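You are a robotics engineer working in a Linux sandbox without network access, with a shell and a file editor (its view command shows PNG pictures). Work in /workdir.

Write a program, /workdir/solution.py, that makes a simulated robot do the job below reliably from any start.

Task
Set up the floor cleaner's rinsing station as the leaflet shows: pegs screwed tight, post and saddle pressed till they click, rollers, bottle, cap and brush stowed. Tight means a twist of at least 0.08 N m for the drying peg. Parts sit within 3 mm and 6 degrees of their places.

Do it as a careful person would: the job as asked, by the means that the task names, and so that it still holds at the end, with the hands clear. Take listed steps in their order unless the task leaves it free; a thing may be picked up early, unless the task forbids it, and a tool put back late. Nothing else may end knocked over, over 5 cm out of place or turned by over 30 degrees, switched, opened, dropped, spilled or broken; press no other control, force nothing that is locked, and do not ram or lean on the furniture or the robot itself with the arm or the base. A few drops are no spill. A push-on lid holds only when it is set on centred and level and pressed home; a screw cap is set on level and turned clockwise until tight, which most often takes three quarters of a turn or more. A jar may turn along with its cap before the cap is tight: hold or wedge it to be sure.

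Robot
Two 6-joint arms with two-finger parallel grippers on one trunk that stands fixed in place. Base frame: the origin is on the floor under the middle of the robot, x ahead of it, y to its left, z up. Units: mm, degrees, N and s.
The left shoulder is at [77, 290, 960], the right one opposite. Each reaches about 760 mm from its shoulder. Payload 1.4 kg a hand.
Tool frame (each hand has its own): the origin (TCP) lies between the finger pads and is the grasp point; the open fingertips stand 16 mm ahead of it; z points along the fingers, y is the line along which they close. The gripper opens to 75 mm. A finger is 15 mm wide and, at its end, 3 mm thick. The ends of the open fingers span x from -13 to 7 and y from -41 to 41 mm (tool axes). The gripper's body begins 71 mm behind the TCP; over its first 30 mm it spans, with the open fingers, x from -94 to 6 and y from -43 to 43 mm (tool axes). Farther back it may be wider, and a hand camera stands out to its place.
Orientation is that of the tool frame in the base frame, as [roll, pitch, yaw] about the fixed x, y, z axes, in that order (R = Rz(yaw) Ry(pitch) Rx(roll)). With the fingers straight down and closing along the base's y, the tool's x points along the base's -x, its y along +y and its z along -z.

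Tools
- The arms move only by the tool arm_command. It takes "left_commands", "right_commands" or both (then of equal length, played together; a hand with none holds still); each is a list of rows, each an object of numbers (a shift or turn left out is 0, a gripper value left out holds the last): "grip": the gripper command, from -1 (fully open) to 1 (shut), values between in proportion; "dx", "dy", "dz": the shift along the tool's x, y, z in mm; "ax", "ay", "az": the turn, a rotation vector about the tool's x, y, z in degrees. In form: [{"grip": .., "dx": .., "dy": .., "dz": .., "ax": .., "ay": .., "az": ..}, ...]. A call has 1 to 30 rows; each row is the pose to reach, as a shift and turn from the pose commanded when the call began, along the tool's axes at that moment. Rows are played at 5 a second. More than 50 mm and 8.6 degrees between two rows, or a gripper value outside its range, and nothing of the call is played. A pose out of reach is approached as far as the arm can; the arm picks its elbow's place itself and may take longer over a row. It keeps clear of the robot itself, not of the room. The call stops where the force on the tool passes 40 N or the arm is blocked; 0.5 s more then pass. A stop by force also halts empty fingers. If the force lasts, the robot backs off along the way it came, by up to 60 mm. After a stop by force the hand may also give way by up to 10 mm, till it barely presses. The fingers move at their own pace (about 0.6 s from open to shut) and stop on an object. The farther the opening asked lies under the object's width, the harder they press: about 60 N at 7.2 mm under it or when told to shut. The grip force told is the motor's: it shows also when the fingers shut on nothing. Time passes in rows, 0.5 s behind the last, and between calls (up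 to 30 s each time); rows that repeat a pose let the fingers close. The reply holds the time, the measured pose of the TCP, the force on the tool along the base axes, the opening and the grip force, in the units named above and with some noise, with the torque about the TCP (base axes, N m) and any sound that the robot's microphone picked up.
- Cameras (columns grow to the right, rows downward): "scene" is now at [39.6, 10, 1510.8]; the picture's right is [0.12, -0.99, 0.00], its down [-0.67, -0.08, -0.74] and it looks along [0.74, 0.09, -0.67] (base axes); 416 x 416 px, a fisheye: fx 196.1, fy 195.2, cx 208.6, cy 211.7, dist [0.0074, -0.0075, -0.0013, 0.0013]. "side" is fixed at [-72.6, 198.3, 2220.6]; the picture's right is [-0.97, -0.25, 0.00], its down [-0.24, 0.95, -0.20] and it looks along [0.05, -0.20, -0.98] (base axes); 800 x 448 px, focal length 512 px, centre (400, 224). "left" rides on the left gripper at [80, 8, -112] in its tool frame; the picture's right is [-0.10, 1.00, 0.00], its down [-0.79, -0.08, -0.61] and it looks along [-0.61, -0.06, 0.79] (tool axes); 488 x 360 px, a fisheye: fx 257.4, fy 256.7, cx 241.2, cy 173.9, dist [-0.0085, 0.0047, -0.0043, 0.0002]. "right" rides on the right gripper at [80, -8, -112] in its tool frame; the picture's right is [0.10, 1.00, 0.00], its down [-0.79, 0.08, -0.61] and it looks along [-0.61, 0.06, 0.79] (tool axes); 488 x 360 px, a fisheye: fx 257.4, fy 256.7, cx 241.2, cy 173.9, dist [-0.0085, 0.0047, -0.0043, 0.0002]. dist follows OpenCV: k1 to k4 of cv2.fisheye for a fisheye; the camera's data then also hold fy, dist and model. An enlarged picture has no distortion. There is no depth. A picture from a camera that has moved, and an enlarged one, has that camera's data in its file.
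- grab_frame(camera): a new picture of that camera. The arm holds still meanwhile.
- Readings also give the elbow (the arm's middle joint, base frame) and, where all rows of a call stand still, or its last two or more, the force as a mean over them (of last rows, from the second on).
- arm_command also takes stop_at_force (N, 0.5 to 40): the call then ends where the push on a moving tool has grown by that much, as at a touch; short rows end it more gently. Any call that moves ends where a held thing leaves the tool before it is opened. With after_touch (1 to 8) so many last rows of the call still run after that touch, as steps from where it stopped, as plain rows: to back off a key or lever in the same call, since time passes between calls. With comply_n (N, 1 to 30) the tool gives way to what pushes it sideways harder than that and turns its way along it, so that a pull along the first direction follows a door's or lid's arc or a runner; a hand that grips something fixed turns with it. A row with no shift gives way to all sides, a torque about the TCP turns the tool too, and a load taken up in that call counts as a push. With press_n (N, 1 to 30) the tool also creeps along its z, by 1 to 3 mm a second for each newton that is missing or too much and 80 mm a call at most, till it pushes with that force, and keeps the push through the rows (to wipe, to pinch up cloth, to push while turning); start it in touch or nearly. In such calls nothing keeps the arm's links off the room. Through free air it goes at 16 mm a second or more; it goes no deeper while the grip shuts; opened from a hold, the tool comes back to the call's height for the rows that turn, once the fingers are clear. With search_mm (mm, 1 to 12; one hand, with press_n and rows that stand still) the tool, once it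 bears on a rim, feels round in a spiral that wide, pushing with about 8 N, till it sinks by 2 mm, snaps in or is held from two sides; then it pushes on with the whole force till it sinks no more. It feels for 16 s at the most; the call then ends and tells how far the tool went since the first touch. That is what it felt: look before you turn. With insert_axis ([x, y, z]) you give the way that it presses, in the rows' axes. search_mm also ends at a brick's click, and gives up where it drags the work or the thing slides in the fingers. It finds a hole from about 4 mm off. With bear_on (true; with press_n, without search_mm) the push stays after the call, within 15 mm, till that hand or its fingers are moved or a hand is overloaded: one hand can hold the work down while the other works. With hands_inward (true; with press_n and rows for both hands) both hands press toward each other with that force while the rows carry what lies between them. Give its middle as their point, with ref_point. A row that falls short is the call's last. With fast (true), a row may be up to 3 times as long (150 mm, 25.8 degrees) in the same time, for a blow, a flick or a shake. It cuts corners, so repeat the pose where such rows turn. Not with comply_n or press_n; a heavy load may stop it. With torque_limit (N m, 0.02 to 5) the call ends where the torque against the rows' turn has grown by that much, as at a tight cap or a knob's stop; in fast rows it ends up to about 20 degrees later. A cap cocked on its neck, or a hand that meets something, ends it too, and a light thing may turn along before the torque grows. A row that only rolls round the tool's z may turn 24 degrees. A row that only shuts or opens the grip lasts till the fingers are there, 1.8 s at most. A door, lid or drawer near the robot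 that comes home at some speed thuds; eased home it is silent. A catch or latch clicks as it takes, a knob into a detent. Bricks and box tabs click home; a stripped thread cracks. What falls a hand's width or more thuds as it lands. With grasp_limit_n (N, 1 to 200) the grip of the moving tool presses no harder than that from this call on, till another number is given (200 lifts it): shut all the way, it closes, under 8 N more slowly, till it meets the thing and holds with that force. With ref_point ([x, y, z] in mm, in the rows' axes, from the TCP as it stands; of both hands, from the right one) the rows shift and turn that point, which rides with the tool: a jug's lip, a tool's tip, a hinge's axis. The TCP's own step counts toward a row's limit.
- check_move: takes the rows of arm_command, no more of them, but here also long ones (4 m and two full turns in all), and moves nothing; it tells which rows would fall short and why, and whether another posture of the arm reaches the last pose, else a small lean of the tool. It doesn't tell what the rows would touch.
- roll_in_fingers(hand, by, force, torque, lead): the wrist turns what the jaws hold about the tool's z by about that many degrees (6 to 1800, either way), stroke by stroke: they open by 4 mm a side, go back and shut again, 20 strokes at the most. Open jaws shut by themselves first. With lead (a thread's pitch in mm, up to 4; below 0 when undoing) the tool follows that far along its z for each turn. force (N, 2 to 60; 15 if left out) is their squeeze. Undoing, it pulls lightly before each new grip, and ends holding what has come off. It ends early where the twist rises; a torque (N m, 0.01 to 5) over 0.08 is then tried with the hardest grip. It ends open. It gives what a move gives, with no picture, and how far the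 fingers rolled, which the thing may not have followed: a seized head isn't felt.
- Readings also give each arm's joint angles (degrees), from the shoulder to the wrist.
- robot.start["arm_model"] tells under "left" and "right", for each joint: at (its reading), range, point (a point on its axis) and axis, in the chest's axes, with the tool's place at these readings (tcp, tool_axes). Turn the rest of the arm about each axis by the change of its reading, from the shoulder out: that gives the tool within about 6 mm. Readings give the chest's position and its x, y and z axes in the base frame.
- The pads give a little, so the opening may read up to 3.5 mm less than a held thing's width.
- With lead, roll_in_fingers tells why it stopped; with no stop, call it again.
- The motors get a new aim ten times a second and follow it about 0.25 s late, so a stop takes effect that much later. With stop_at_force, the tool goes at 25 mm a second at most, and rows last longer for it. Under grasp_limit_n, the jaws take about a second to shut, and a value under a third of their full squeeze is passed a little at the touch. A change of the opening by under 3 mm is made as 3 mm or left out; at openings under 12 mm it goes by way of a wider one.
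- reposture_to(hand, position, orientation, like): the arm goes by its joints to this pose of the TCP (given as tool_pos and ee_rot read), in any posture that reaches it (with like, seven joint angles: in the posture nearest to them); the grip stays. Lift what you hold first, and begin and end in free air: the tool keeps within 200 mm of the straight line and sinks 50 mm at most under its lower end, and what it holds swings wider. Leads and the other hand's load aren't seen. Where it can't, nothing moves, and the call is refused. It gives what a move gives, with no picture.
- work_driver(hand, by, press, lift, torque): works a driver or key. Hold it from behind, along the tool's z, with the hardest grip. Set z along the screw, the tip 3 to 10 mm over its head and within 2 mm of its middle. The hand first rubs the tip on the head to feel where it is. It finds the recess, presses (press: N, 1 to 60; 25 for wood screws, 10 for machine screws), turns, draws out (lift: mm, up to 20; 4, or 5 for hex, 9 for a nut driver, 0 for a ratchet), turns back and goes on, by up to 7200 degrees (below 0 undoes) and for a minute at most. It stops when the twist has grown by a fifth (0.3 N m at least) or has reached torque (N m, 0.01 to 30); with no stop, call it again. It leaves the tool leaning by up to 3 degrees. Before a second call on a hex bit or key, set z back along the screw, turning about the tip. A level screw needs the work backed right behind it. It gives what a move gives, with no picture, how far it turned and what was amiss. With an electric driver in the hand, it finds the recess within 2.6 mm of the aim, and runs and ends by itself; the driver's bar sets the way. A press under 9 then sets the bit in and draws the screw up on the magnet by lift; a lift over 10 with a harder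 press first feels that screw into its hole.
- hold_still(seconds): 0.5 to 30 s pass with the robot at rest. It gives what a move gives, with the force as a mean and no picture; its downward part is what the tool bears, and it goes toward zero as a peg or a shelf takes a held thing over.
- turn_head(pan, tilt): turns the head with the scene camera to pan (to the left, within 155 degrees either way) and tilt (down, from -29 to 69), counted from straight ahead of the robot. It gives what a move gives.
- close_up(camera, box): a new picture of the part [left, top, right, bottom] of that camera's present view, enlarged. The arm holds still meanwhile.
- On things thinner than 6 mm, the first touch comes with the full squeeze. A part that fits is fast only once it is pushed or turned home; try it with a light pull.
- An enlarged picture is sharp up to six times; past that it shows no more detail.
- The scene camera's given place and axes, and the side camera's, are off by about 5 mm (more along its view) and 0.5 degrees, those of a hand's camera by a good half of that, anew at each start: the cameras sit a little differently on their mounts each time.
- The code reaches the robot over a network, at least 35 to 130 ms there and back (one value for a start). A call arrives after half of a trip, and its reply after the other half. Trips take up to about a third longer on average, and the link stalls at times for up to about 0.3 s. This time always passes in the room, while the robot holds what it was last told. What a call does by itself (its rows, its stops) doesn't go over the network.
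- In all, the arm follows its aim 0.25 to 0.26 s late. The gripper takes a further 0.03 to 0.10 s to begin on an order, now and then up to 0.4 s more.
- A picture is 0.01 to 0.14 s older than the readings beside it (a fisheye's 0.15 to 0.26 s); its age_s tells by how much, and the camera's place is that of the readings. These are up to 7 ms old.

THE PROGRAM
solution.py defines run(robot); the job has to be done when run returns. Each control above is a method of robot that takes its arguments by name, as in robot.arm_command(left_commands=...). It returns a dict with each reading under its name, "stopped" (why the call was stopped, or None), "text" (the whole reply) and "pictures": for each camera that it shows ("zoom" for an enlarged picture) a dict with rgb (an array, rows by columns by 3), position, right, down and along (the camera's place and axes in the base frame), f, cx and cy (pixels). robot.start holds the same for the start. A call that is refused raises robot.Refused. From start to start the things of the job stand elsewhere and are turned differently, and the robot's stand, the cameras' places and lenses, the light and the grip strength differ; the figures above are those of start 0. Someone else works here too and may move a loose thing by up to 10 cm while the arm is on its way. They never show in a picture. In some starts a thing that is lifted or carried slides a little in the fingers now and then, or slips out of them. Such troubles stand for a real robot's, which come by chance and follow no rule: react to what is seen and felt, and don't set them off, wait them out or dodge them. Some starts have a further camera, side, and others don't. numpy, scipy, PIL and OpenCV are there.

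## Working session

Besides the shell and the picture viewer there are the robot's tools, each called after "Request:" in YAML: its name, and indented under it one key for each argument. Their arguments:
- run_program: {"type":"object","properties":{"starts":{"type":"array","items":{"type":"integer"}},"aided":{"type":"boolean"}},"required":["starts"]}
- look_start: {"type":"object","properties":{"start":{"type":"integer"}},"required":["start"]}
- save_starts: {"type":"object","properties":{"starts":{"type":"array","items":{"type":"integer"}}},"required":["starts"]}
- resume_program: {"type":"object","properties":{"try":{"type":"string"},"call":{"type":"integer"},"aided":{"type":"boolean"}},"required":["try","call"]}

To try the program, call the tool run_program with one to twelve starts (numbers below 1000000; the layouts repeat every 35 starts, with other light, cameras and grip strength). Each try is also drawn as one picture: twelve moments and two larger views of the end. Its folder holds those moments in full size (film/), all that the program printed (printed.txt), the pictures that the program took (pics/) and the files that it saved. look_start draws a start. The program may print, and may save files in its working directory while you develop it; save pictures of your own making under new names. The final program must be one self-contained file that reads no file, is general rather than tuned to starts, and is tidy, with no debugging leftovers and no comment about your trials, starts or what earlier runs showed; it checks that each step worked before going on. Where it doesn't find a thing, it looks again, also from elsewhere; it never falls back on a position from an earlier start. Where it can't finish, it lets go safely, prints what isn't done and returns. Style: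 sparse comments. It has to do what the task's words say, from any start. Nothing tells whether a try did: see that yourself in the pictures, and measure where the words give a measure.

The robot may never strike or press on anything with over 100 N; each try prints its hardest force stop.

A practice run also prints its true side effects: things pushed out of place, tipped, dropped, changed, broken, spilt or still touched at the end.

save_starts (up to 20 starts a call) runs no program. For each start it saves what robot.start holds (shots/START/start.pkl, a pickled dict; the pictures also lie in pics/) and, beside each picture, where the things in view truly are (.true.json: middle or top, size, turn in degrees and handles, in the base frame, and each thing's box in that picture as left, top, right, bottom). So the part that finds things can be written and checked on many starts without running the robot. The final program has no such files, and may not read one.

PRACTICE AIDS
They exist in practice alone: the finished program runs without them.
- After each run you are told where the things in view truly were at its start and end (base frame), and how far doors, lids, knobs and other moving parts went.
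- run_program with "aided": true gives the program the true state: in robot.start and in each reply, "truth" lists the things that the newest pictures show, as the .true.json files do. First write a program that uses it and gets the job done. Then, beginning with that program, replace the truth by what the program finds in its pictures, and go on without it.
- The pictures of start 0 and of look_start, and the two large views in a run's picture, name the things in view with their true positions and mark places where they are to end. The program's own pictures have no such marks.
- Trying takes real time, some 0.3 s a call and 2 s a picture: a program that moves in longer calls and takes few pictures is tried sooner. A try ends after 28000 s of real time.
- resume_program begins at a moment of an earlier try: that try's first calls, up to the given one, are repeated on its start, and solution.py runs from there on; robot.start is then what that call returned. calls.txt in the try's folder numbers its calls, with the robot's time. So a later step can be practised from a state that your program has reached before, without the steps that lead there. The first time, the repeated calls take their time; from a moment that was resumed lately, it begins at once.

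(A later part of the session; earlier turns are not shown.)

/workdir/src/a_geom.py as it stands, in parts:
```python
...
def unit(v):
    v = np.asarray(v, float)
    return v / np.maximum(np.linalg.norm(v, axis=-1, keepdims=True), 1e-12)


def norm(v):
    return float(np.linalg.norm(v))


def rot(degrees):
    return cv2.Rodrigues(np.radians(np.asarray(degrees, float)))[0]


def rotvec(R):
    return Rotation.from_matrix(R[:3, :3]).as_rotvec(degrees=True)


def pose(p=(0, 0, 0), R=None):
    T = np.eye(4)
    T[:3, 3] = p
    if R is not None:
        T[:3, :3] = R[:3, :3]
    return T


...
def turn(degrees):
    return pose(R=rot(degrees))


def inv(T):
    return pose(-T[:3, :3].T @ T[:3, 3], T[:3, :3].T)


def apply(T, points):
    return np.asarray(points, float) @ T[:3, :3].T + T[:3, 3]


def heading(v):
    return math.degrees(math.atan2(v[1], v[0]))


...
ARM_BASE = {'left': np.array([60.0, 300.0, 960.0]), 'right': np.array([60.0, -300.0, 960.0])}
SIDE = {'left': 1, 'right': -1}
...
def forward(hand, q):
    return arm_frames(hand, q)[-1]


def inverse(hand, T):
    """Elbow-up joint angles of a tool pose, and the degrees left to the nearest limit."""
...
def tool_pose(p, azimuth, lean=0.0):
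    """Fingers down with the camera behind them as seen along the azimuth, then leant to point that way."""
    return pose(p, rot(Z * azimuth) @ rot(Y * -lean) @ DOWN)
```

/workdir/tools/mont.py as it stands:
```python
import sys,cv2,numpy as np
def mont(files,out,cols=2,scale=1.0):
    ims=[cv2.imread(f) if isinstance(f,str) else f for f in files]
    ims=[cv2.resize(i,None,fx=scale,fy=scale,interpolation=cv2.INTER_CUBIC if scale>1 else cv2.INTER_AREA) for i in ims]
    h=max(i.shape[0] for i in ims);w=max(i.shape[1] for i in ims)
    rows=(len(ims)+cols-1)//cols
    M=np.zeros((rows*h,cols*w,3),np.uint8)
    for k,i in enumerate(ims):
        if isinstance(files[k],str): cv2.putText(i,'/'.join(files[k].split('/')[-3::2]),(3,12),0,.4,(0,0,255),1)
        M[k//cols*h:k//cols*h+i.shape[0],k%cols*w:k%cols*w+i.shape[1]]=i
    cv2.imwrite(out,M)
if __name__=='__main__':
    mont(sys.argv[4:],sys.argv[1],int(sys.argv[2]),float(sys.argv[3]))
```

View /workdir/v/a.png

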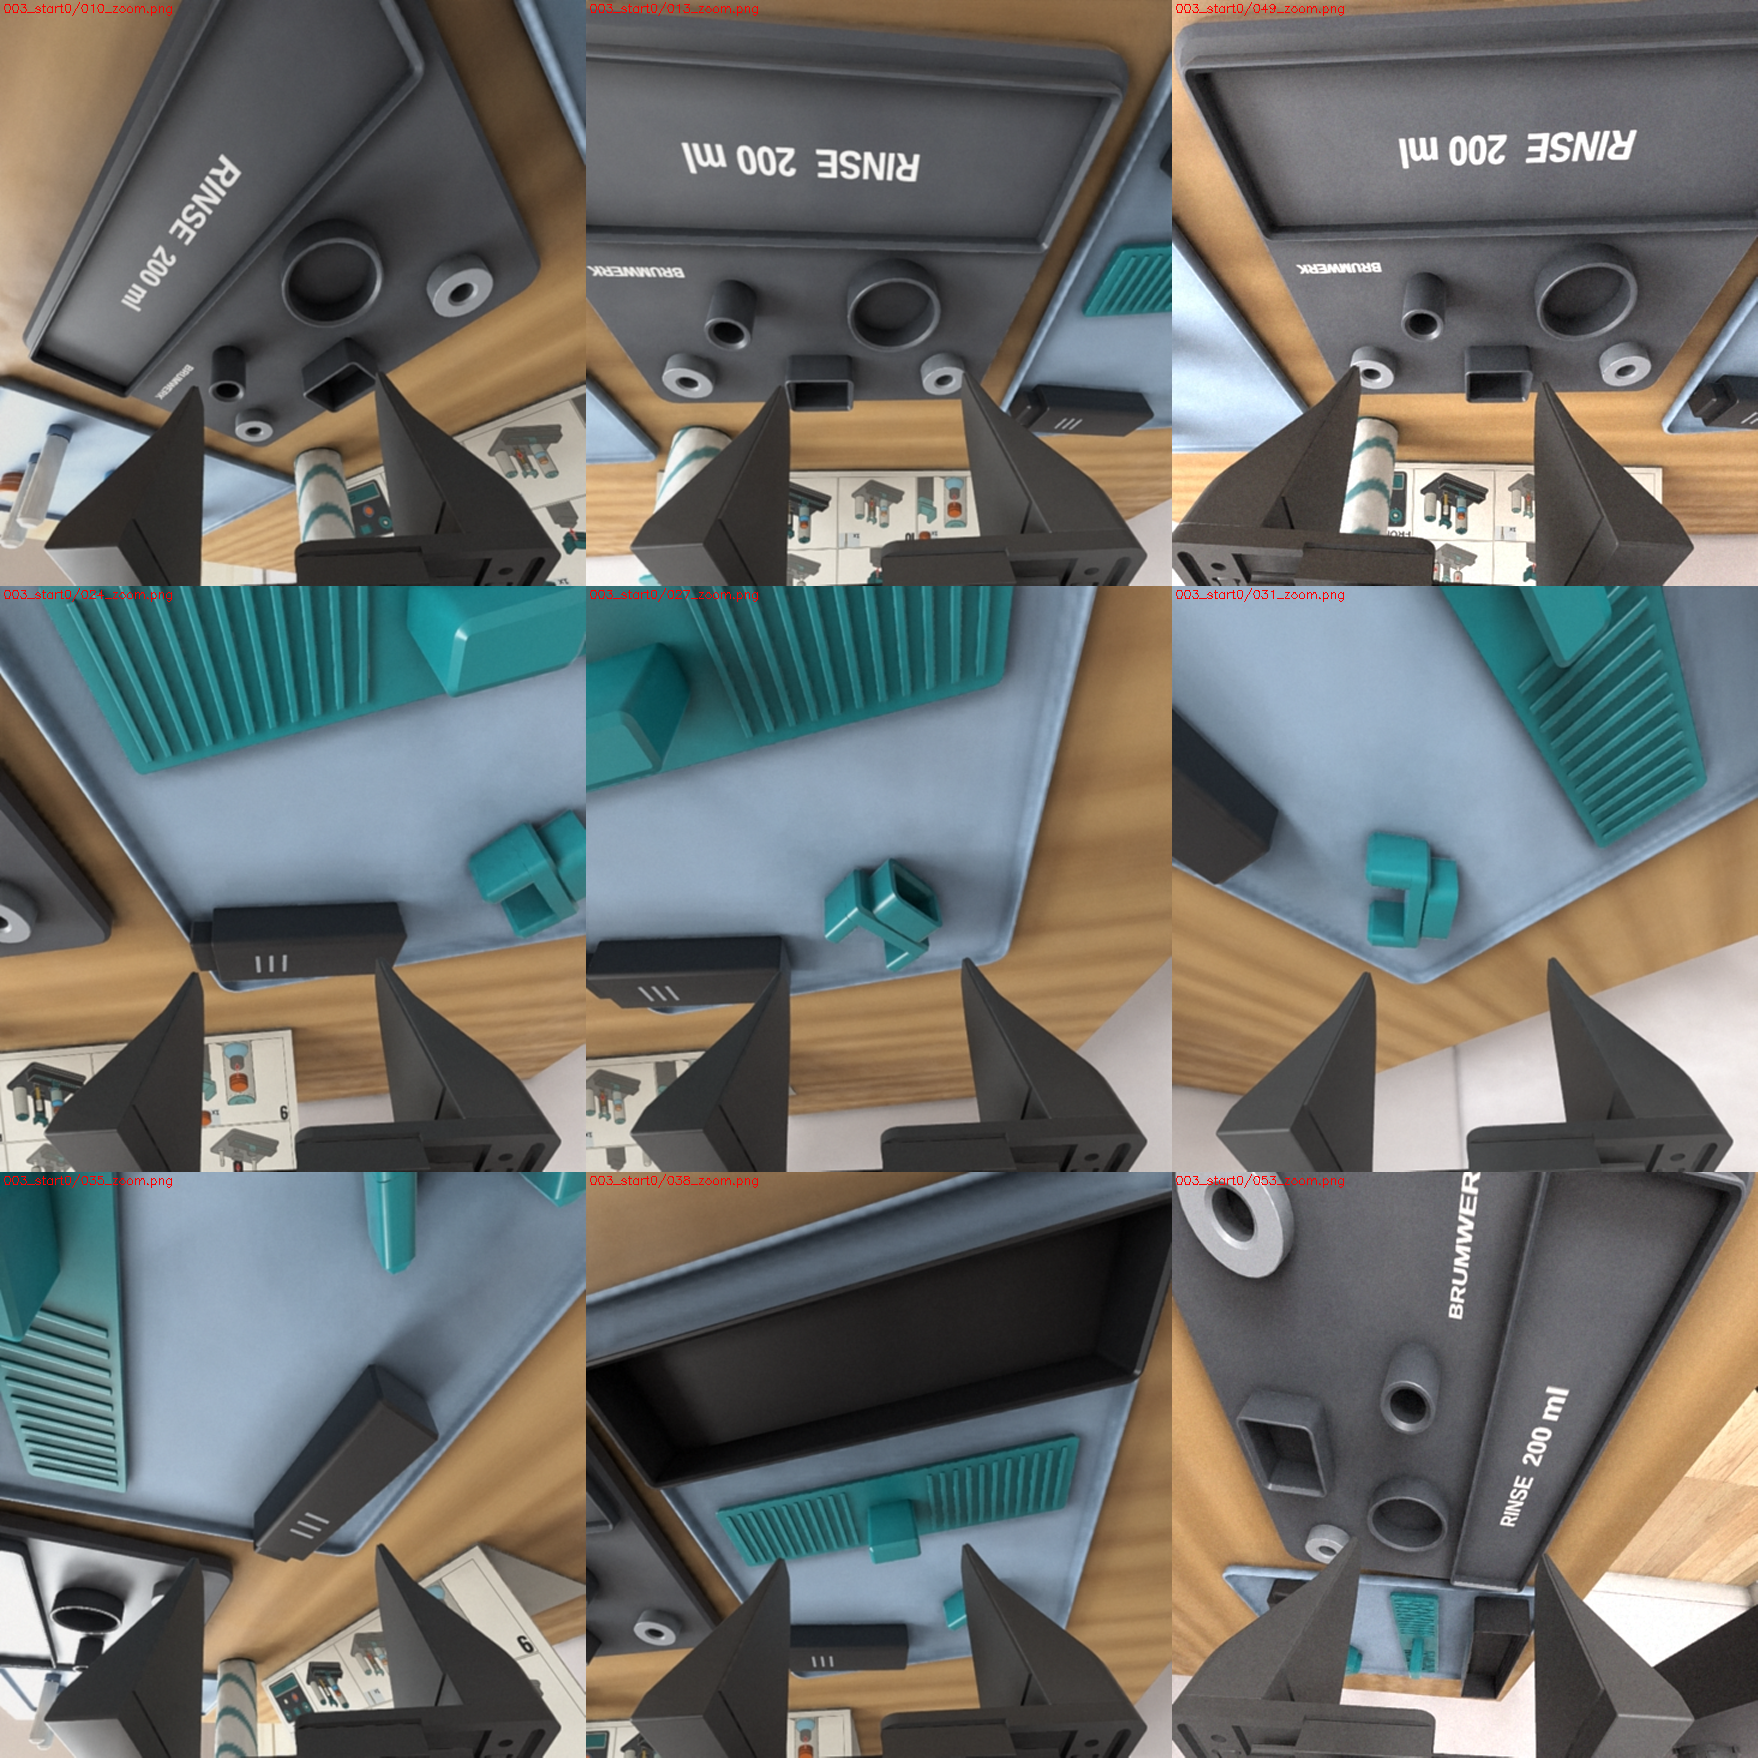

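```bash
cd /workdir; cat > exp/base.py <<'E'

import pickle,time
def T_of(r,h): return pose(r[h+'_tool_pos'],Rotation.from_euler('xyz',r[h+'_ee_rot'],degrees=True).as_matrix())
def row(d,**k): return dict(zip(('dx','dy','dz','ax','ay','az'),map(float,d)),**k)
def camT(p): return pose(p['position'],Rotation.from_matrix(np.array([p['right'],p['down'],p['along']]).T).as_matrix())
class Ex:
    def __init__(s,robot):
        np.set_printoptions(precision=1,suppress=True,linewidth=200)
        s.robot=robot;s.LOG=[('start',{},robot.start)];s.r=robot.start
        s.cmd={h:T_of(robot.start,h) for h in SIDE}
        s.lens=dict(robot.start['pictures'])
        s.mount={h:inv(s.cmd[h])@camT(s.lens[h]) for h in SIDE}
    def call(s,n,tag=None,**k):
        r=getattr(s.robot,n)(**k);s.LOG.append((n,dict(k,tag=tag),r))
        if 'left_tool_pos' in r:s.r=r
        if r.get('stopped'):print('STOP',n,r['stopped'])
        return r
    def play(s,h,P,**k):
        while P:
            c,P=P[:30],P[30:]
            r=s.call('arm_command',**{h+'_commands':[row(np.r_[(inv(s.cmd[h])@t)[:3,3],rotvec(inv(s.cmd[h])@t)]) for t in c]},**k)
            s.cmd[h]=c[-1]
        return r
    def go(s,h,T,hold=1):
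        q0=inverse(h,s.cmd[h])[0];q1,m=inverse(h,T)
        if m<1: print('unreach');return None
        n=int(max(np.abs(q1-q0).sum()/8,norm(T[:3,3]-s.cmd[h][:3,3])/35))+1
        return s.play(h,[forward(h,q0+(q1-q0)*(i+1)/n) for i in range(n)]+[T]*hold)
    def grip(s,h,g,**k): return s.call('arm_command',**{h+'_commands':[{'grip':g}]*2},**k)
    def zoom(s,cam,pts,tag=None,pad=0.):
        L=s.lens[cam];T=T_of(s.r,cam)@s.mount[cam] if cam in SIDE else camT(L)
        p=apply(inv(T),pts);p=np.clip(p[:,:2]/np.maximum(p[:,2:],1),-1,1);c=(p.max(0)+p.min(0))/2;w=max((p.max(0)-p.min(0)).max()/2+pad,.05)
        g=c+w*np.array([[a,b] for a in(-1,0,1) for b in(-1,0,1)])
        r=np.linalg.norm(g,axis=1,keepdims=True)+1e-9
        if 'dist' in L:g=g*np.arctan(r)/r
        u=(g*L['f']+[L['cx'],L['cy']]).reshape(3,3,2);H,W=L['rgb'].shape[:2]
        box=[max(0,u[0,:,0].max()),max(0,u[:,0,1].max()),min(W,u[2,:,0].min()),min(H,u[:,2,1].min())]
        try: return s.call('close_up',tag=tag,camera=cam,box=[int(round(v)) for v in box])
        except s.robot.Refused as e: print('refused',e,box)
    def save(s): pickle.dump(s.LOG,open('log.pkl','wb'))
def corners(t):
    R=rot(Z*t['yaw'])@rot(X*t['tilt'])
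    return np.array(list(itertools.product((-.5,.5),repeat=3)))*t['size']@R.T+t['centre']
E
cat > exp/e2.py <<'E'

def run(robot):
    e=Ex(robot)
    for h in SIDE:
        e.go(h,tool_pose((180,540*SIDE[h],1020),70*SIDE[h],35))
        e.call('close_up',tag='fingers',camera=h,box=[70,100,420,330])
        e.call('close_up',tag='tips',camera=h,box=[155,125,335,215])
    e.call('turn_head',pan=0,tilt=60)
    e.call('hold_still',seconds=.5)
    r=e.call('grab_frame',tag='whole',camera='scene');e.lens['scene']=r['pictures']['scene']
    tr=r['truth']
    for t in tr:
        if t['name']=='leaflet':continue
        e.zoom('scene',corners(t),t['name'],.02)
        if 'side' in e.lens:e.zoom('side',corners(t),t['name'],.005)
    foot=[t for t in tr if t['name']=='station foot'][0]
    rng=np.random.default_rng(1)
    for h in SIDE:
        n=0
        while n<14:
            az=-40*SIDE[h]+rng.uniform(-90,90);ln=rng.uniform(-20,25)
            T=tool_pose((0,0,0),az,ln)@turn(X*rng.uniform(-20,20));C=T@e.mount[h]
            d=C[:3,:3]@unit([0,-.38,1])
            T[:3,3]=np.array(foot['centre'])-d*rng.uniform(280,380)-C[:3,3]
            if inverse(h,T)[1]<4 or T[2,3]<915 or T[0,3]>500 or T[0,3]<200:continue
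            n+=1
            e.go(h,T);e.zoom(h,corners(foot),'cal',.05)
        for t in tr:
            if t['centre'][1]*SIDE[h]>0 and t['name'] not in('leaflet','parts tray','station foot'):
                az=heading(np.array(t['centre'])-ARM_BASE[h])
                T=tool_pose((0,0,0),az,20);C=T@e.mount[h];d=C[:3,:3]@unit([0,-.3,1])
                for D in range(200,400,10):
                    T[:3,3]=np.array(t['centre'])-d*D-C[:3,3]
                    if T[2,3]>915:break
                if T[0,3]>170 and e.go(h,T): e.zoom(h,corners(t),t['name'],.08)
        e.go(h,tool_pose((180,540*SIDE[h],1020),70*SIDE[h],35))
    e.save()
E
cat src/a_geom.py exp/base.py exp/e2.py > solution.py; python3 - <<'E'
from solution import *
L=pickle.load(open('runs/003_start0/log.pkl','rb'))
np.set_printoptions(precision=2,suppress=True)
for n,k,r in L:
    if 'left_tool_pos' in r: last=r
    if n=='grab_frame' and k['camera'] in SIDE:
        h=k['camera'];M=inv(T_of(last,h))@camT(r['pictures'][h]);print(h,M[:3,3],rotvec(M),list(r))
E
```

```text
left [  79.31    8.4  -111.57] [-28.39 -31.31  91.8 ] ['stopped', 'text', 'taken', 'truth', 'pictures']
left [  79.57    7.66 -112.12] [-28.37 -31.3   91.82] ['stopped', 'text', 'taken', 'truth', 'pictures']
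left [  79.91    8.68 -111.83] [-28.38 -31.39  91.73] ['stopped', 'text', 'taken', 'truth', 'pictures']
left [  79.33    8.19 -111.35] [-28.46 -31.36  91.76] ['stopped', 'text', 'taken', 'truth', 'pictures']
left [  79.19    7.98 -111.57] [-28.36 -31.31  91.83] ['stopped', 'text', 'taken', 'truth', 'pictures']
left [  79.2     7.69 -111.92] [-28.43 -31.26  91.81] ['stopped', 'text', 'taken', 'truth', 'pictures']
left [  79.42    7.52 -111.34] [-28.46 -31.43  91.82] ['stopped', 'text', 'taken', 'truth', 'pictures']
left [  79.35    8.42 -111.69] [-28.36 -31.37  91.8 ] ['stopped', 'text', 'taken', 'truth', 'pictures']
left [  79.11    8.01 -111.82] [-28.4  -31.31  91.87] ['stopped', 'text', 'taken', 'truth', 'pictures']
left [  79.68    7.39 -111.57] [-28.43 -31.41  91.79] ['stopped', 'text', 'taken', 'truth', 'pictures']
right [  80.42   -7.02 -111.34] [-30.6  -27.66  81.13] ['stopped', 'text', 'taken', 'truth', 'pictures']
right [  80.74   -8.07 -111.67] [-30.59 -27.68  81.12] ['stopped', 'text', 'taken', 'truth', 'pictures']
right [  79.86   -6.9  -111.44] [-30.62 -27.77  81.14] ['stopped', 'text', 'taken', 'truth', 'pictures']
right [  80.48   -6.95 -112.09] [-30.54 -27.74  81.17] ['stopped', 'text', 'taken', 'truth', 'pictures']
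```

Request:
run_program:
  starts: [0,3,5,12]
  aided: true

```text
start 0: the program ran to its end; ended at 191 s after 117 calls; force stops 0; side effects: none; picture: runs/004_start0/film.png
truly, at the start (base frame, mm): station foot middle [422.0, 8.0, 765.0], turned -92.0 degrees; rinsing trough middle [326.0, 301.0, 765.0], turned -87.0 degrees; scrubbing plate middle [418.0, 306.0, 770.0], turned -87.0 degrees; long roller middle [608.0, -124.0, 809.0], turned 88.0 degrees; long roller middle [555.0, -391.0, 813.0], turned -5.0 degrees; small floor wash bottle middle [448.0, -286.0, 803.0], turned -128.0 degrees; measuring cap middle [356.0, -356.0, 755.0], turned 143.0 degrees; cleaning brush middle [468.0, -365.0, 811.0], turned -90.0 degrees; parking post middle [555.0, 241.0, 759.0], turned -9.0 degrees; parking saddle middle [530.0, 374.0, 760.0], turned 40.0 degrees; drying peg middle [362.0, -224.0, 790.0], turned -90.0 degrees; drying peg middle [362.0, -290.0, 790.0], turned -90.0 degrees; parts tray middle [444.0, 308.0, 746.0], turned -87.0 degrees; parts tray middle [467.0, -315.0, 752.0], turned -90.0 degrees
truly, at the end (base frame, mm): station foot middle [422.0, 8.0, 765.0], turned -92.0 degrees; rinsing trough middle [326.0, 301.0, 765.0], turned -87.0 degrees; scrubbing plate middle [418.0, 306.0, 770.0], turned -87.0 degrees; long roller middle [608.0, -124.0, 809.0], turned 88.0 degrees; long roller middle [555.0, -391.0, 813.0], turned -5.0 degrees; small floor wash bottle middle [448.0, -286.0, 803.0], turned -128.0 degrees; measuring cap middle [356.0, -356.0, 755.0], turned 143.0 degrees; cleaning brush middle [468.0, -365.0, 811.0], turned -90.0 degrees; parking post middle [555.0, 241.0, 759.0], turned -9.0 degrees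; parking saddle middle [530.0, 374.0, 760.0], turned 40.0 degrees; drying peg middle [362.0, -224.0, 790.0], turned -90.0 degrees; drying peg middle [362.0, -290.0, 790.0], turned -90.0 degrees; parts tray middle [444.0, 308.0, 746.0], turned -87.0 degrees

start 3: the program ran to its end; ended at 186 s after 117 calls; force stops 0; side effects: none; picture: runs/004_start3/film.png
truly, at the start (base frame, mm): station foot middle [429.0, 46.0, 765.0], turned 18.0 degrees; rinsing trough middle [336.0, 365.0, 765.0], turned -89.0 degrees; scrubbing plate middle [458.0, 379.0, 770.0], turned -77.0 degrees; long roller middle [571.0, -173.0, 813.0], turned 24.0 degrees; long roller middle [603.0, -344.0, 813.0], turned 174.0 degrees; small floor wash bottle middle [461.0, -263.0, 803.0], turned 165.0 degrees; measuring cap middle [382.0, -318.0, 755.0], turned -114.0 degrees; cleaning brush middle [470.0, -317.0, 811.0], turned -87.0 degrees; parking post middle [541.0, 314.0, 807.0], turned -89.0 degrees; parking saddle middle [588.0, 417.0, 760.0], turned 94.0 degrees; drying peg middle [357.0, -182.0, 790.0], turned -87.0 degrees; drying peg middle [360.0, -248.0, 790.0], turned -87.0 degrees; parts tray middle [466.0, -267.0, 752.0], turned -87.0 degrees; parts tray middle [454.0, 367.0, 746.0], turned -89.0 degrees
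truly, at the end (base frame, mm): station foot middle [429.0, 46.0, 765.0], turned 18.0 degrees; rinsing trough middle [336.0, 365.0, 765.0], turned -89.0 degrees; scrubbing plate middle [458.0, 379.0, 770.0], turned -77.0 degrees; long roller middle [571.0, -173.0, 813.0], turned 24.0 degrees; long roller middle [603.0, -344.0, 813.0], turned 174.0 degrees; small floor wash bottle middle [461.0, -263.0, 803.0], turned 165.0 degrees; measuring cap middle [382.0, -318.0, 755.0], turned -114.0 degrees; cleaning brush middle [470.0, -317.0, 811.0], turned -87.0 degrees; parking post middle [541.0, 314.0, 807.0], turned -89.0 degrees; parking saddle middle [588.0, 417.0, 760.0], turned 94.0 degrees; drying peg middle [357.0, -182.0, 790.0], turned -87.0 degrees; drying peg middle [360.0, -248.0, 790.0], turned -87.0 degrees; parts tray middle [454.0, 367.0, 746.0], turned -89.0 degrees

start 5: the program ran to its end; ended at 182 s after 115 calls; force stops 0; side effects: none; picture: runs/004_start5/film.png
truly, at the start (base frame, mm): station foot middle [413.0, 119.0, 765.0], turned -88.0 degrees; rinsing trough middle [334.0, 415.0, 765.0], turned -90.0 degrees; scrubbing plate middle [426.0, 415.0, 770.0], turned -90.0 degrees; long roller middle [615.0, -34.0, 809.0], turned -142.0 degrees; long roller middle [539.0, -299.0, 813.0], turned 87.0 degrees; small floor wash bottle middle [407.0, -196.0, 803.0], turned -126.0 degrees; measuring cap middle [498.0, -200.0, 755.0], turned 104.0 degrees; cleaning brush middle [454.0, -265.0, 811.0], turned -90.0 degrees; parking post middle [514.0, 358.0, 759.0], turned 153.0 degrees; parking saddle middle [522.0, 470.0, 767.0], turned -90.0 degrees; drying peg middle [347.0, -125.0, 790.0], turned -90.0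 degrees; drying peg middle [347.0, -191.0, 790.0], turned -90.0 degrees; parts tray middle [452.0, 415.0, 746.0], turned -90.0 degrees; parts tray middle [452.0, -215.0, 752.0], turned -90.0 degrees
truly, at the end (base frame, mm): station foot middle [413.0, 119.0, 765.0], turned -88.0 degrees; rinsing trough middle [334.0, 415.0, 765.0], turned -90.0 degrees; scrubbing plate middle [426.0, 415.0, 770.0], turned -90.0 degrees; long roller middle [615.0, -34.0, 809.0], turned -142.0 degrees; long roller middle [539.0, -299.0, 813.0], turned 87.0 degrees; small floor wash bottle middle [407.0, -196.0, 803.0], turned -126.0 degrees; measuring cap middle [498.0, -200.0, 755.0], turned 104.0 degrees; cleaning brush middle [454.0, -265.0, 811.0], turned -90.0 degrees; parking post middle [514.0, 358.0, 759.0], turned 153.0 degrees; parking saddle middle [522.0, 470.0, 767.0], turned -90.0 degrees; drying peg middle [347.0, -125.0, 790.0], turned -90.0 degrees; drying peg middle [347.0, -191.0, 790.0], turned -90.0 degrees; parts tray middle [452.0, 415.0, 746.0], turned -90.0 degrees
unreach

start 12: the program ran to its end; ended at 169 s after 115 calls; force stops 0; side effects: none; picture: runs/004_start12/film.png
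truly, at the start (base frame, mm): station foot middle [287.0, -98.0, 765.0], turned 102.0 degrees; rinsing trough middle [259.0, 221.0, 765.0], turned -92.0 degrees; scrubbing plate middle [351.0, 217.0, 770.0], turned -92.0 degrees; long roller middle [452.0, -346.0, 813.0], turned -121.0 degrees; long roller middle [462.0, -494.0, 813.0], turned 0.0 degrees; small floor wash bottle middle [336.0, -352.0, 803.0], turned 172.0 degrees; measuring cap middle [323.0, -450.0, 755.0], turned 19.0 degrees; cleaning brush middle [374.0, -470.0, 811.0], turned -87.0 degrees; parking post middle [504.0, 149.0, 759.0], turned 4.0 degrees; parking saddle middle [504.0, 271.0, 760.0], turned 132.0 degrees; drying peg middle [261.0, -336.0, 790.0], turned -87.0 degrees; drying peg middle [264.0, -402.0, 790.0], turned -87.0 degrees; parts tray middle [377.0, 216.0, 746.0], turned -92.0 degrees; parts tray middle [370.0, -421.0, 752.0], turned -87.0 degrees; leaflet middle [689.0, -67.0, 873.0], turned -93.0 degrees
truly, at the end (base frame, mm): station foot middle [287.0, -98.0, 765.0], turned 102.0 degrees; rinsing trough middle [259.0, 221.0, 765.0], turned -92.0 degrees; scrubbing plate middle [351.0, 217.0, 770.0], turned -92.0 degrees; long roller middle [452.0, -346.0, 813.0], turned -121.0 degrees; long roller middle [462.0, -494.0, 813.0], turned 0.0 degrees; small floor wash bottle middle [336.0, -352.0, 803.0], turned 172.0 degrees; measuring cap middle [323.0, -450.0, 755.0], turned 19.0 degrees; cleaning brush middle [374.0, -470.0, 811.0], turned -87.0 degrees; parking post middle [504.0, 149.0, 759.0], turned 4.0 degrees; parking saddle middle [504.0, 271.0, 760.0], turned 132.0 degrees; drying peg middle [261.0, -336.0, 790.0], turned -87.0 degrees; drying peg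 middle [264.0, -402.0, 790.0], turned -87.0 degrees; parts tray middle [370.0, -421.0, 752.0], turned -87.0 degrees; parts tray middle [377.0, 216.0, 746.0], turned -92.0 degrees
```

```bash
cd /workdir; ls runs; df -h . | tail -1; du -sh runs
```

```text
001_start0
003_start0
004_start0
004_start12
004_start3
004_start5
/dev/vda        252G  1.8G   80G   3% /
354M	runs
```

```bash
cd /workdir; cat > tools/logs.py <<'E'
import pickle,numpy as np,cv2,sys
sys.path.insert(0,'/workdir/tools')
from mont import mont
def pics(run):
    L=pickle.load(open(f'/workdir/runs/{run}/log.pkl','rb'));out=[]
    for i,(n,k,r) in enumerate(L):
        if 'left_tool_pos' in r:last=r
        if n in('close_up','grab_frame'):
            p=list(r['pictures'].values())[0];out.append(dict(i=i,cam=k['camera'],tag=k.get('tag'),p=p,r=last,truth=r.get('truth'),run=run))
    return out
def bgr(x): return np.ascontiguousarray(x['p']['rgb'][...,::-1])
E
python3 - <<'E'
import sys;sys.path.insert(0,'tools')
from logs import *
P=sum([pics(f'004_start{s}') for s in(0,3,5,12)],[])
def sel(tag,cam): 
    o=[]
    for x in P:
        if x['tag']==tag and x['cam']==cam:
            i=bgr(x);h,w=i.shape[:2];o.append(cv2.resize(i[:,(w-h)//2:(w+h)//2],(430,430),interpolation=cv2.INTER_CUBIC))
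    return o
def crop(i,k=.5):
    a=int(215*(1-k));return cv2.resize(i[a:430-a,a:430-a],(430,430),interpolation=cv2.INTER_CUBIC)
s=sel('parking saddle','left');q=sel('parking saddle','side');p=sel('parking post','left')
ims=[crop(i) for i in s]+[crop(q[0],.3),crop(q[3],.3),crop(sel('parking post','side')[0],.6),crop(p[1],.8)]+[crop(sel(t,'right')[1],k) for t,k in(('drying peg',.7),('small floor wash bottle',.8),('cleaning brush',.8),('measuring cap',.5))]
mont(ims,'v/a.png',4,1)
E
```

```text
(no output)
```

View /workdir/v/a.png

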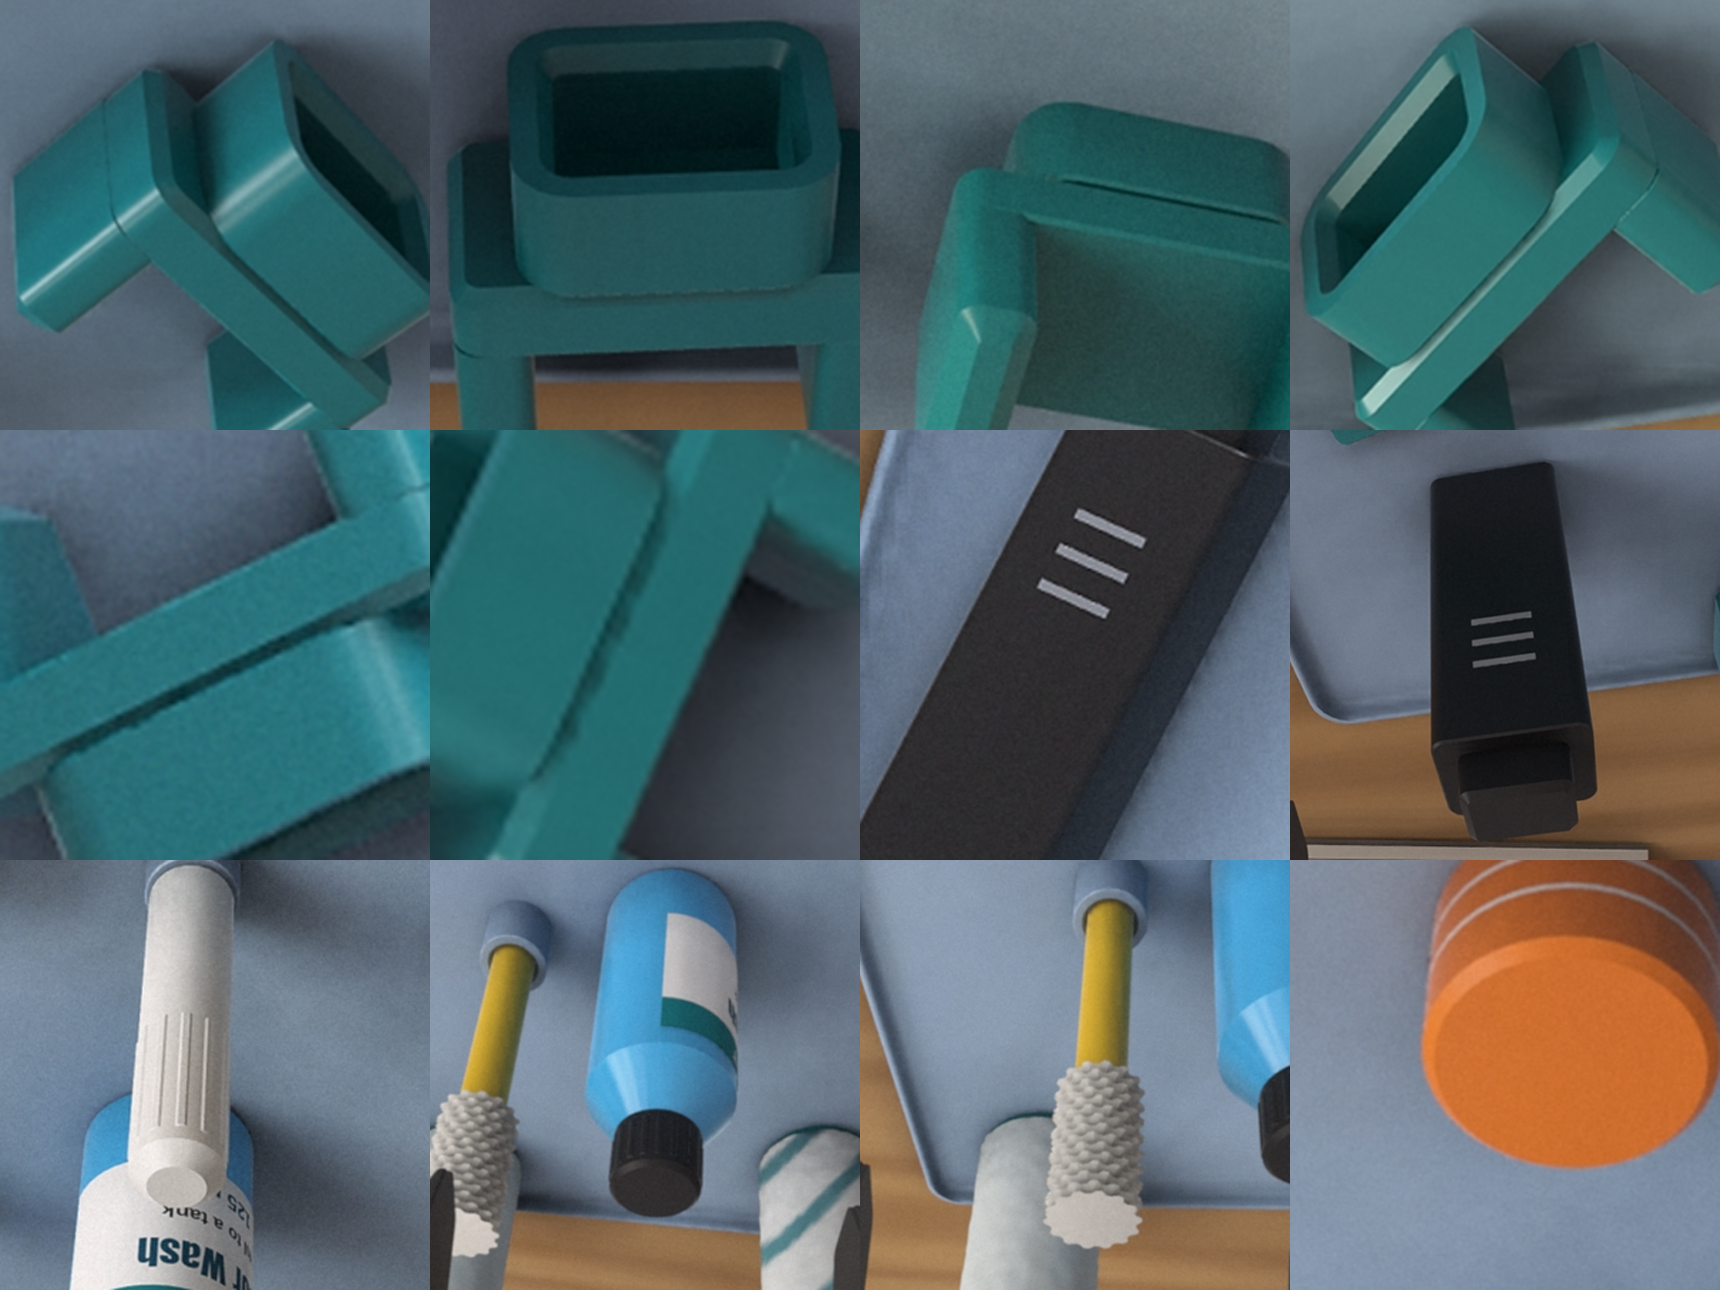

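```bash
cd /workdir; cat > exp/e3.py <<'E'

def poses():
    out=[]
    eye=np.array([17,0,1485.]);p=np.array([480,60,1060.]);d=unit(p-eye)
    z=unit(np.cross(d,Z));z=z if z[1]<0 else -z
    w=np.cross(z,d)
    for x in (d,w,-w,unit(w-.45*d),unit(-w-.45*d),unit(w+d),unit(d-w)):
        out.append(pose(p,np.array([x,np.cross(z,x),z]).T))
    return out
def run(robot):
    e=Ex(robot)
    e.go('right',tool_pose((180,-540,1020),-70,35))
    e.call('turn_head',pan=0,tilt=60)
    e.call('hold_still',seconds=.5)
    r=e.call('grab_frame',tag='whole',camera='scene');e.lens['scene']=r['pictures']['scene']
    e.go('left',tool_pose((400,100,1100),-30,60))
    for T in poses():
        if e.go('left',T,3):
            e.zoom('scene',apply(T,list(itertools.product((-110,100),(-70,70),(20,-270)))),'hand')
            e.zoom('scene',apply(T,list(itertools.product((-95,10),(-60,60),(20,-110)))),'finger')
    e.grip('left',1)
    for T in poses()[:3]:
        if e.go('left',T,3):
            e.zoom('scene',apply(T,list(itertools.product((-95,10),(-60,60),(20,-110)))),'shut')
    e.save()
E
cat src/a_geom.py exp/base.py exp/e3.py > solution.py; python3 -c "
from solution import *
for T in poses(): q,m=inverse('left',T);print(q.round(),m)"
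```

```text
[-12.  14. 120. -44. -70. -48.] 17.591365401600953
[ -12.   23.  125.  -58.  -71. -138.] -19.687943397723387
[ -9.  25. 104. -39. -73.  42.] 14.83814954006526
[ -11.   27.  122.  -58.  -71. -162.] -43.91568871567759
[ -9.  28. 102. -41. -74.  67.] 14.436725690808089
[-13.  16. 126. -52. -70. -93.] 18.193637009702854
[-11.  18. 111. -39. -72.  -3.] 16.14087873219478
```

Request:
run_program:
  starts: [0]
  aided: true

```text
start 0: the program ran to its end; ended at 46 s after 26 calls; force stops 0; side effects: none; picture: runs/005_start0/film.png
truly, at the start (base frame, mm): station foot middle [422.0, 8.0, 765.0], turned -92.0 degrees; rinsing trough middle [326.0, 301.0, 765.0], turned -87.0 degrees; scrubbing plate middle [418.0, 306.0, 770.0], turned -87.0 degrees; long roller middle [608.0, -124.0, 809.0], turned 88.0 degrees; long roller middle [555.0, -391.0, 813.0], turned -5.0 degrees; small floor wash bottle middle [448.0, -286.0, 803.0], turned -128.0 degrees; measuring cap middle [356.0, -356.0, 755.0], turned 143.0 degrees; cleaning brush middle [468.0, -365.0, 811.0], turned -90.0 degrees; parking post middle [555.0, 241.0, 759.0], turned -9.0 degrees; parking saddle middle [530.0, 374.0, 760.0], turned 40.0 degrees; drying peg middle [362.0, -224.0, 790.0], turned -90.0 degrees; drying peg middle [362.0, -290.0, 790.0], turned -90.0 degrees; parts tray middle [444.0, 308.0, 746.0], turned -87.0 degrees; parts tray middle [467.0, -315.0, 752.0], turned -90.0 degrees
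truly, at the end (base frame, mm): station foot middle [422.0, 8.0, 765.0], turned -92.0 degrees; rinsing trough middle [326.0, 301.0, 765.0], turned -87.0 degrees; scrubbing plate middle [418.0, 306.0, 770.0], turned -87.0 degrees; long roller middle [608.0, -124.0, 809.0], turned 88.0 degrees; long roller middle [555.0, -391.0, 813.0], turned -5.0 degrees; small floor wash bottle middle [448.0, -286.0, 803.0], turned -128.0 degrees; measuring cap middle [356.0, -356.0, 755.0], turned 143.0 degrees; cleaning brush middle [468.0, -365.0, 811.0], turned -90.0 degrees; parking post middle [555.0, 241.0, 759.0], turned -9.0 degrees; parking saddle middle [530.0, 374.0, 760.0], turned 40.0 degrees; drying peg middle [362.0, -224.0, 790.0], turned -90.0 degrees; drying peg middle [362.0, -290.0, 790.0], turned -90.0 degrees; leaflet middle [787.0, 1.0, 873.0], turned -95.0 degrees; parts tray middle [444.0, 308.0, 746.0], turned -87.0 degrees
unreach
unreach
unreach
```

```bash
cd /workdir; cat > tools/rect.py <<'E'
import sys;sys.path.insert(0,'/workdir/tools')
from logs import *
exec(open('/workdir/src/a_geom.py').read());exec(open('/workdir/exp/base.py').read())
def rectify(p,C,O,ex,ey,xr,yr,k=4,step=10,gamma=.6):
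    xs=np.arange(xr[0],xr[1],1/k);ys=np.arange(yr[0],yr[1],1/k)
    P=O+xs[None,:,None]*ex+ys[:,None,None]*ey
    q=apply(inv(C),P);u=q[...,:2]/q[...,2:]*p['f']+[p['cx']-.5,p['cy']-.5]
    im=cv2.remap(p['rgb'][...,::-1],u[...,0].astype('f4'),u[...,1].astype('f4'),cv2.INTER_CUBIC)
    im=(255*(im/255.)**gamma).astype('u1');g=im.copy()
    for x in range(int(np.ceil(xr[0]/step))*step,xr[1],step):
        c=int((x-xr[0])*k);cv2.line(g,(c,0),(c,9999),(0,0,255) if x%50==0 else (0,255,255),1)
        if x%(2*step)==0:cv2.putText(im,str(x),(c-10,12),0,.4,(0,0,255),1)
    for y in range(int(np.ceil(yr[0]/step))*step,yr[1],step):
        c=int((y-yr[0])*k);cv2.line(g,(0,c),(9999,c),(0,0,255) if y%50==0 else (0,255,255),1)
        if y%(2*step)==0:cv2.putText(im,str(y),(0,c+4),0,.4,(0,0,255),1)
    return cv2.addWeighted(im,.8,g,.2,0)
E
python3 - <<'E'
import sys;sys.path.insert(0,'tools')
from rect import *
P=pics('005_start0');H=[x for x in P if x['tag']=='hand']
ims=[]
x=H[0];T=T_of(x['r'],'left');ims.append(rectify(x['p'],camT(x['p']),apply(T,(-20,0,0)),T[:3,2],T[:3,1],(-280,40),(-120,120),2.7))
x=H[1];T=T_of(x['r'],'left');ims.append(rectify(x['p'],camT(x['p']),apply(T,(0,0,0)),T[:3,2],-T[:3,0],(-280,40),(-120,120),2.7))
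S=[x for x in P if x['tag']=='shut']
x=S[0];T=T_of(x['r'],'left');ims.append(rectify(x['p'],camT(x['p']),apply(T,(-10,0,0)),T[:3,2],T[:3,1],(-130,30),(-60,60),5.4))
x=S[1];T=T_of(x['r'],'left');ims.append(rectify(x['p'],camT(x['p']),apply(T,(0,0,0)),T[:3,2],-T[:3,0],(-130,30),(-20,100),5.4))
mont(ims,'v/a.png',2,1)
E
```

```text
(no output)
```

View /workdir/v/a.png

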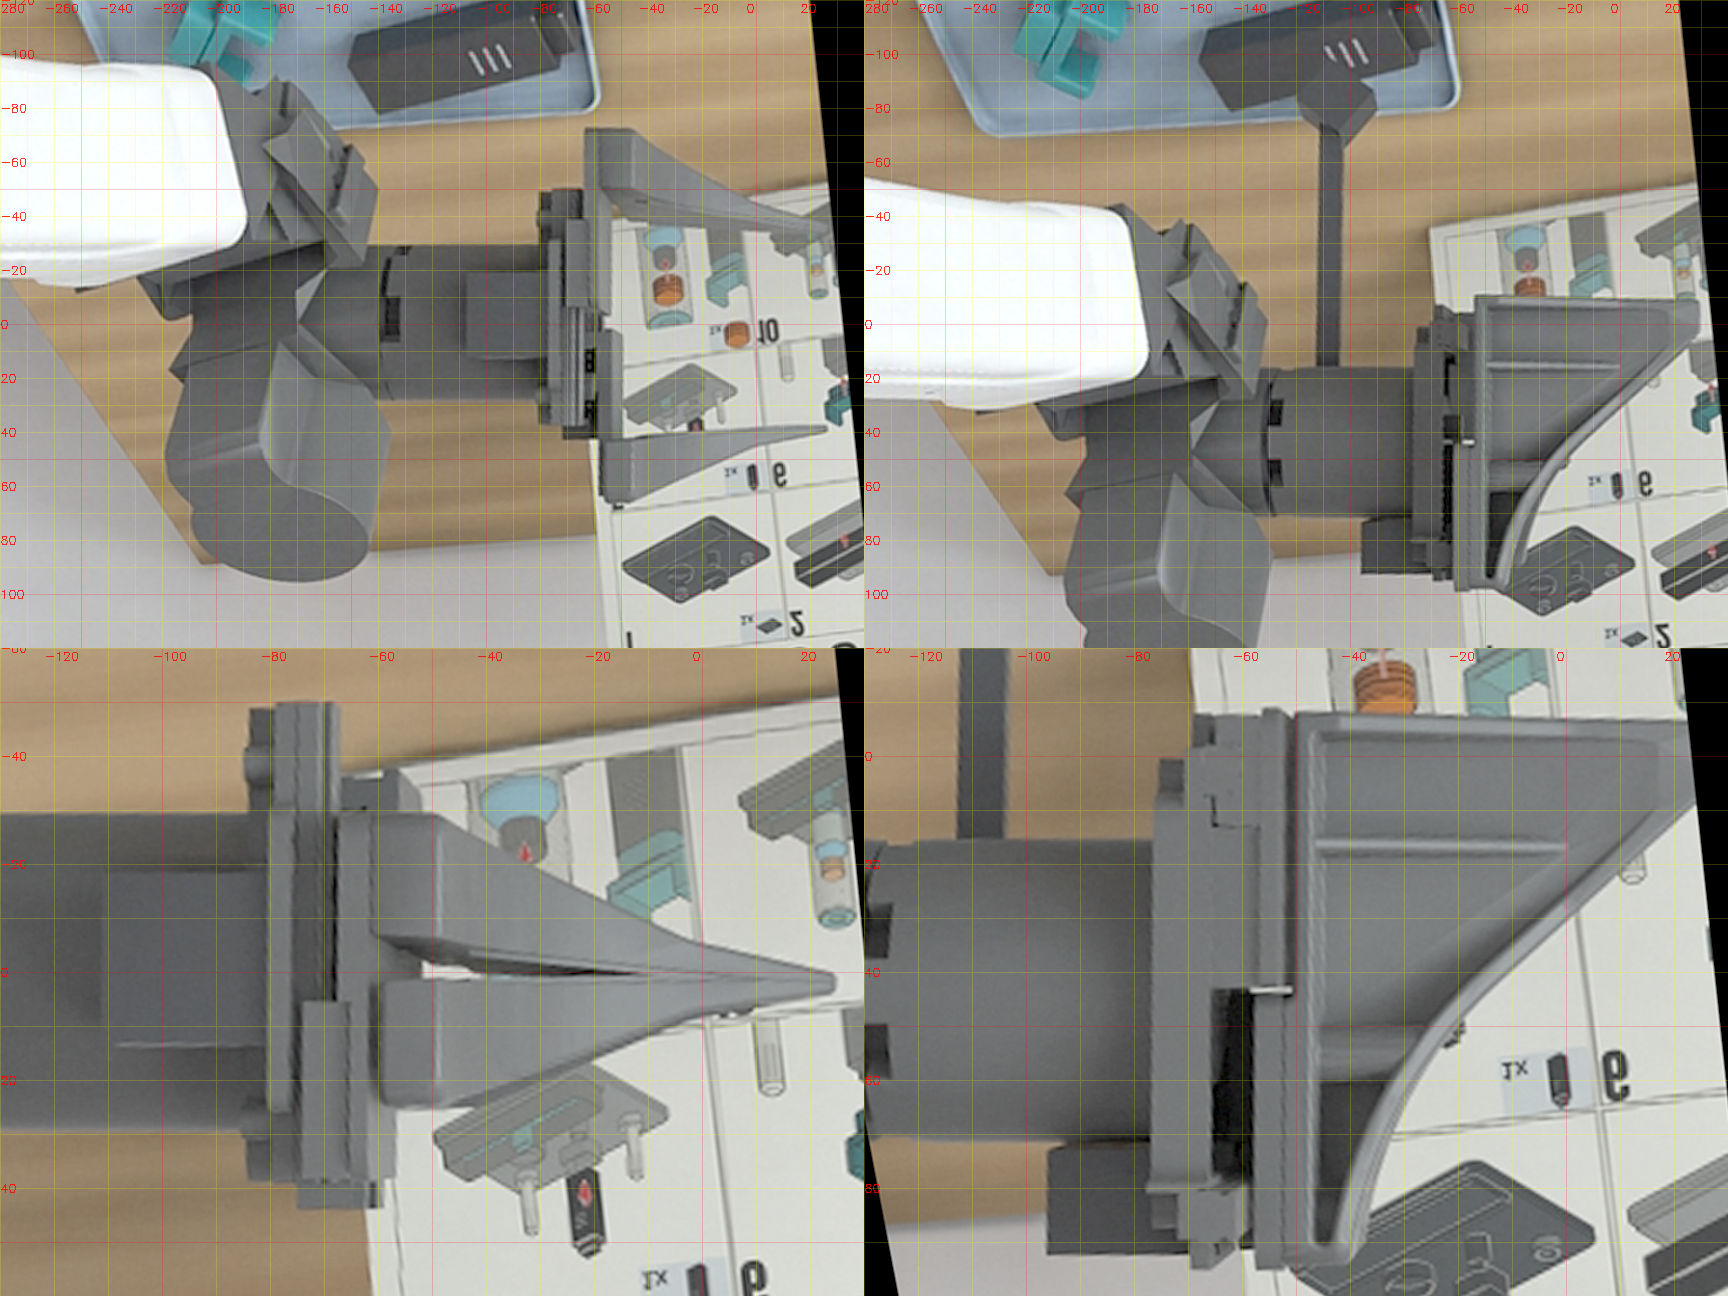

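```bash
cd /workdir; python3 - <<'E'
import sys;sys.path.insert(0,'tools')
from rect import *
P=pics('004_start0')
tr={t['name']:t for t in P[4]['truth']}
def g(n,c):return [x for x in P if x['tag']==n and x['cam']==c][0]
def top(n,c,z,xr,yr,k):
    t=tr[n];R=rot(Z*t['yaw']);x=g(n,c);O=np.array(t['centre']);O[2]=t['foot_top_z'][0]+z
    return rectify(x['p'],camT(x['p']),O,R[:,0],-R[:,1],xr,yr,k,gamma=.5)
mont([top('station foot','side',10,(-150,150),(-130,130),2.9),top('station foot','scene',10,(-150,150),(-130,130),2.9),np.vstack([top('scrubbing plate','side',4,(-150,150),(-50,50),2.9),top('rinsing trough','side',42,(-150,150),(-50,50),2.9)]),np.hstack([top('parking post','side',30,(-40,40),(-80,80),4),top('parking saddle','side',31,(-36,32),(-40,40),8)])],'v/a.png',2,1)
E
```

```text
(no output)
```

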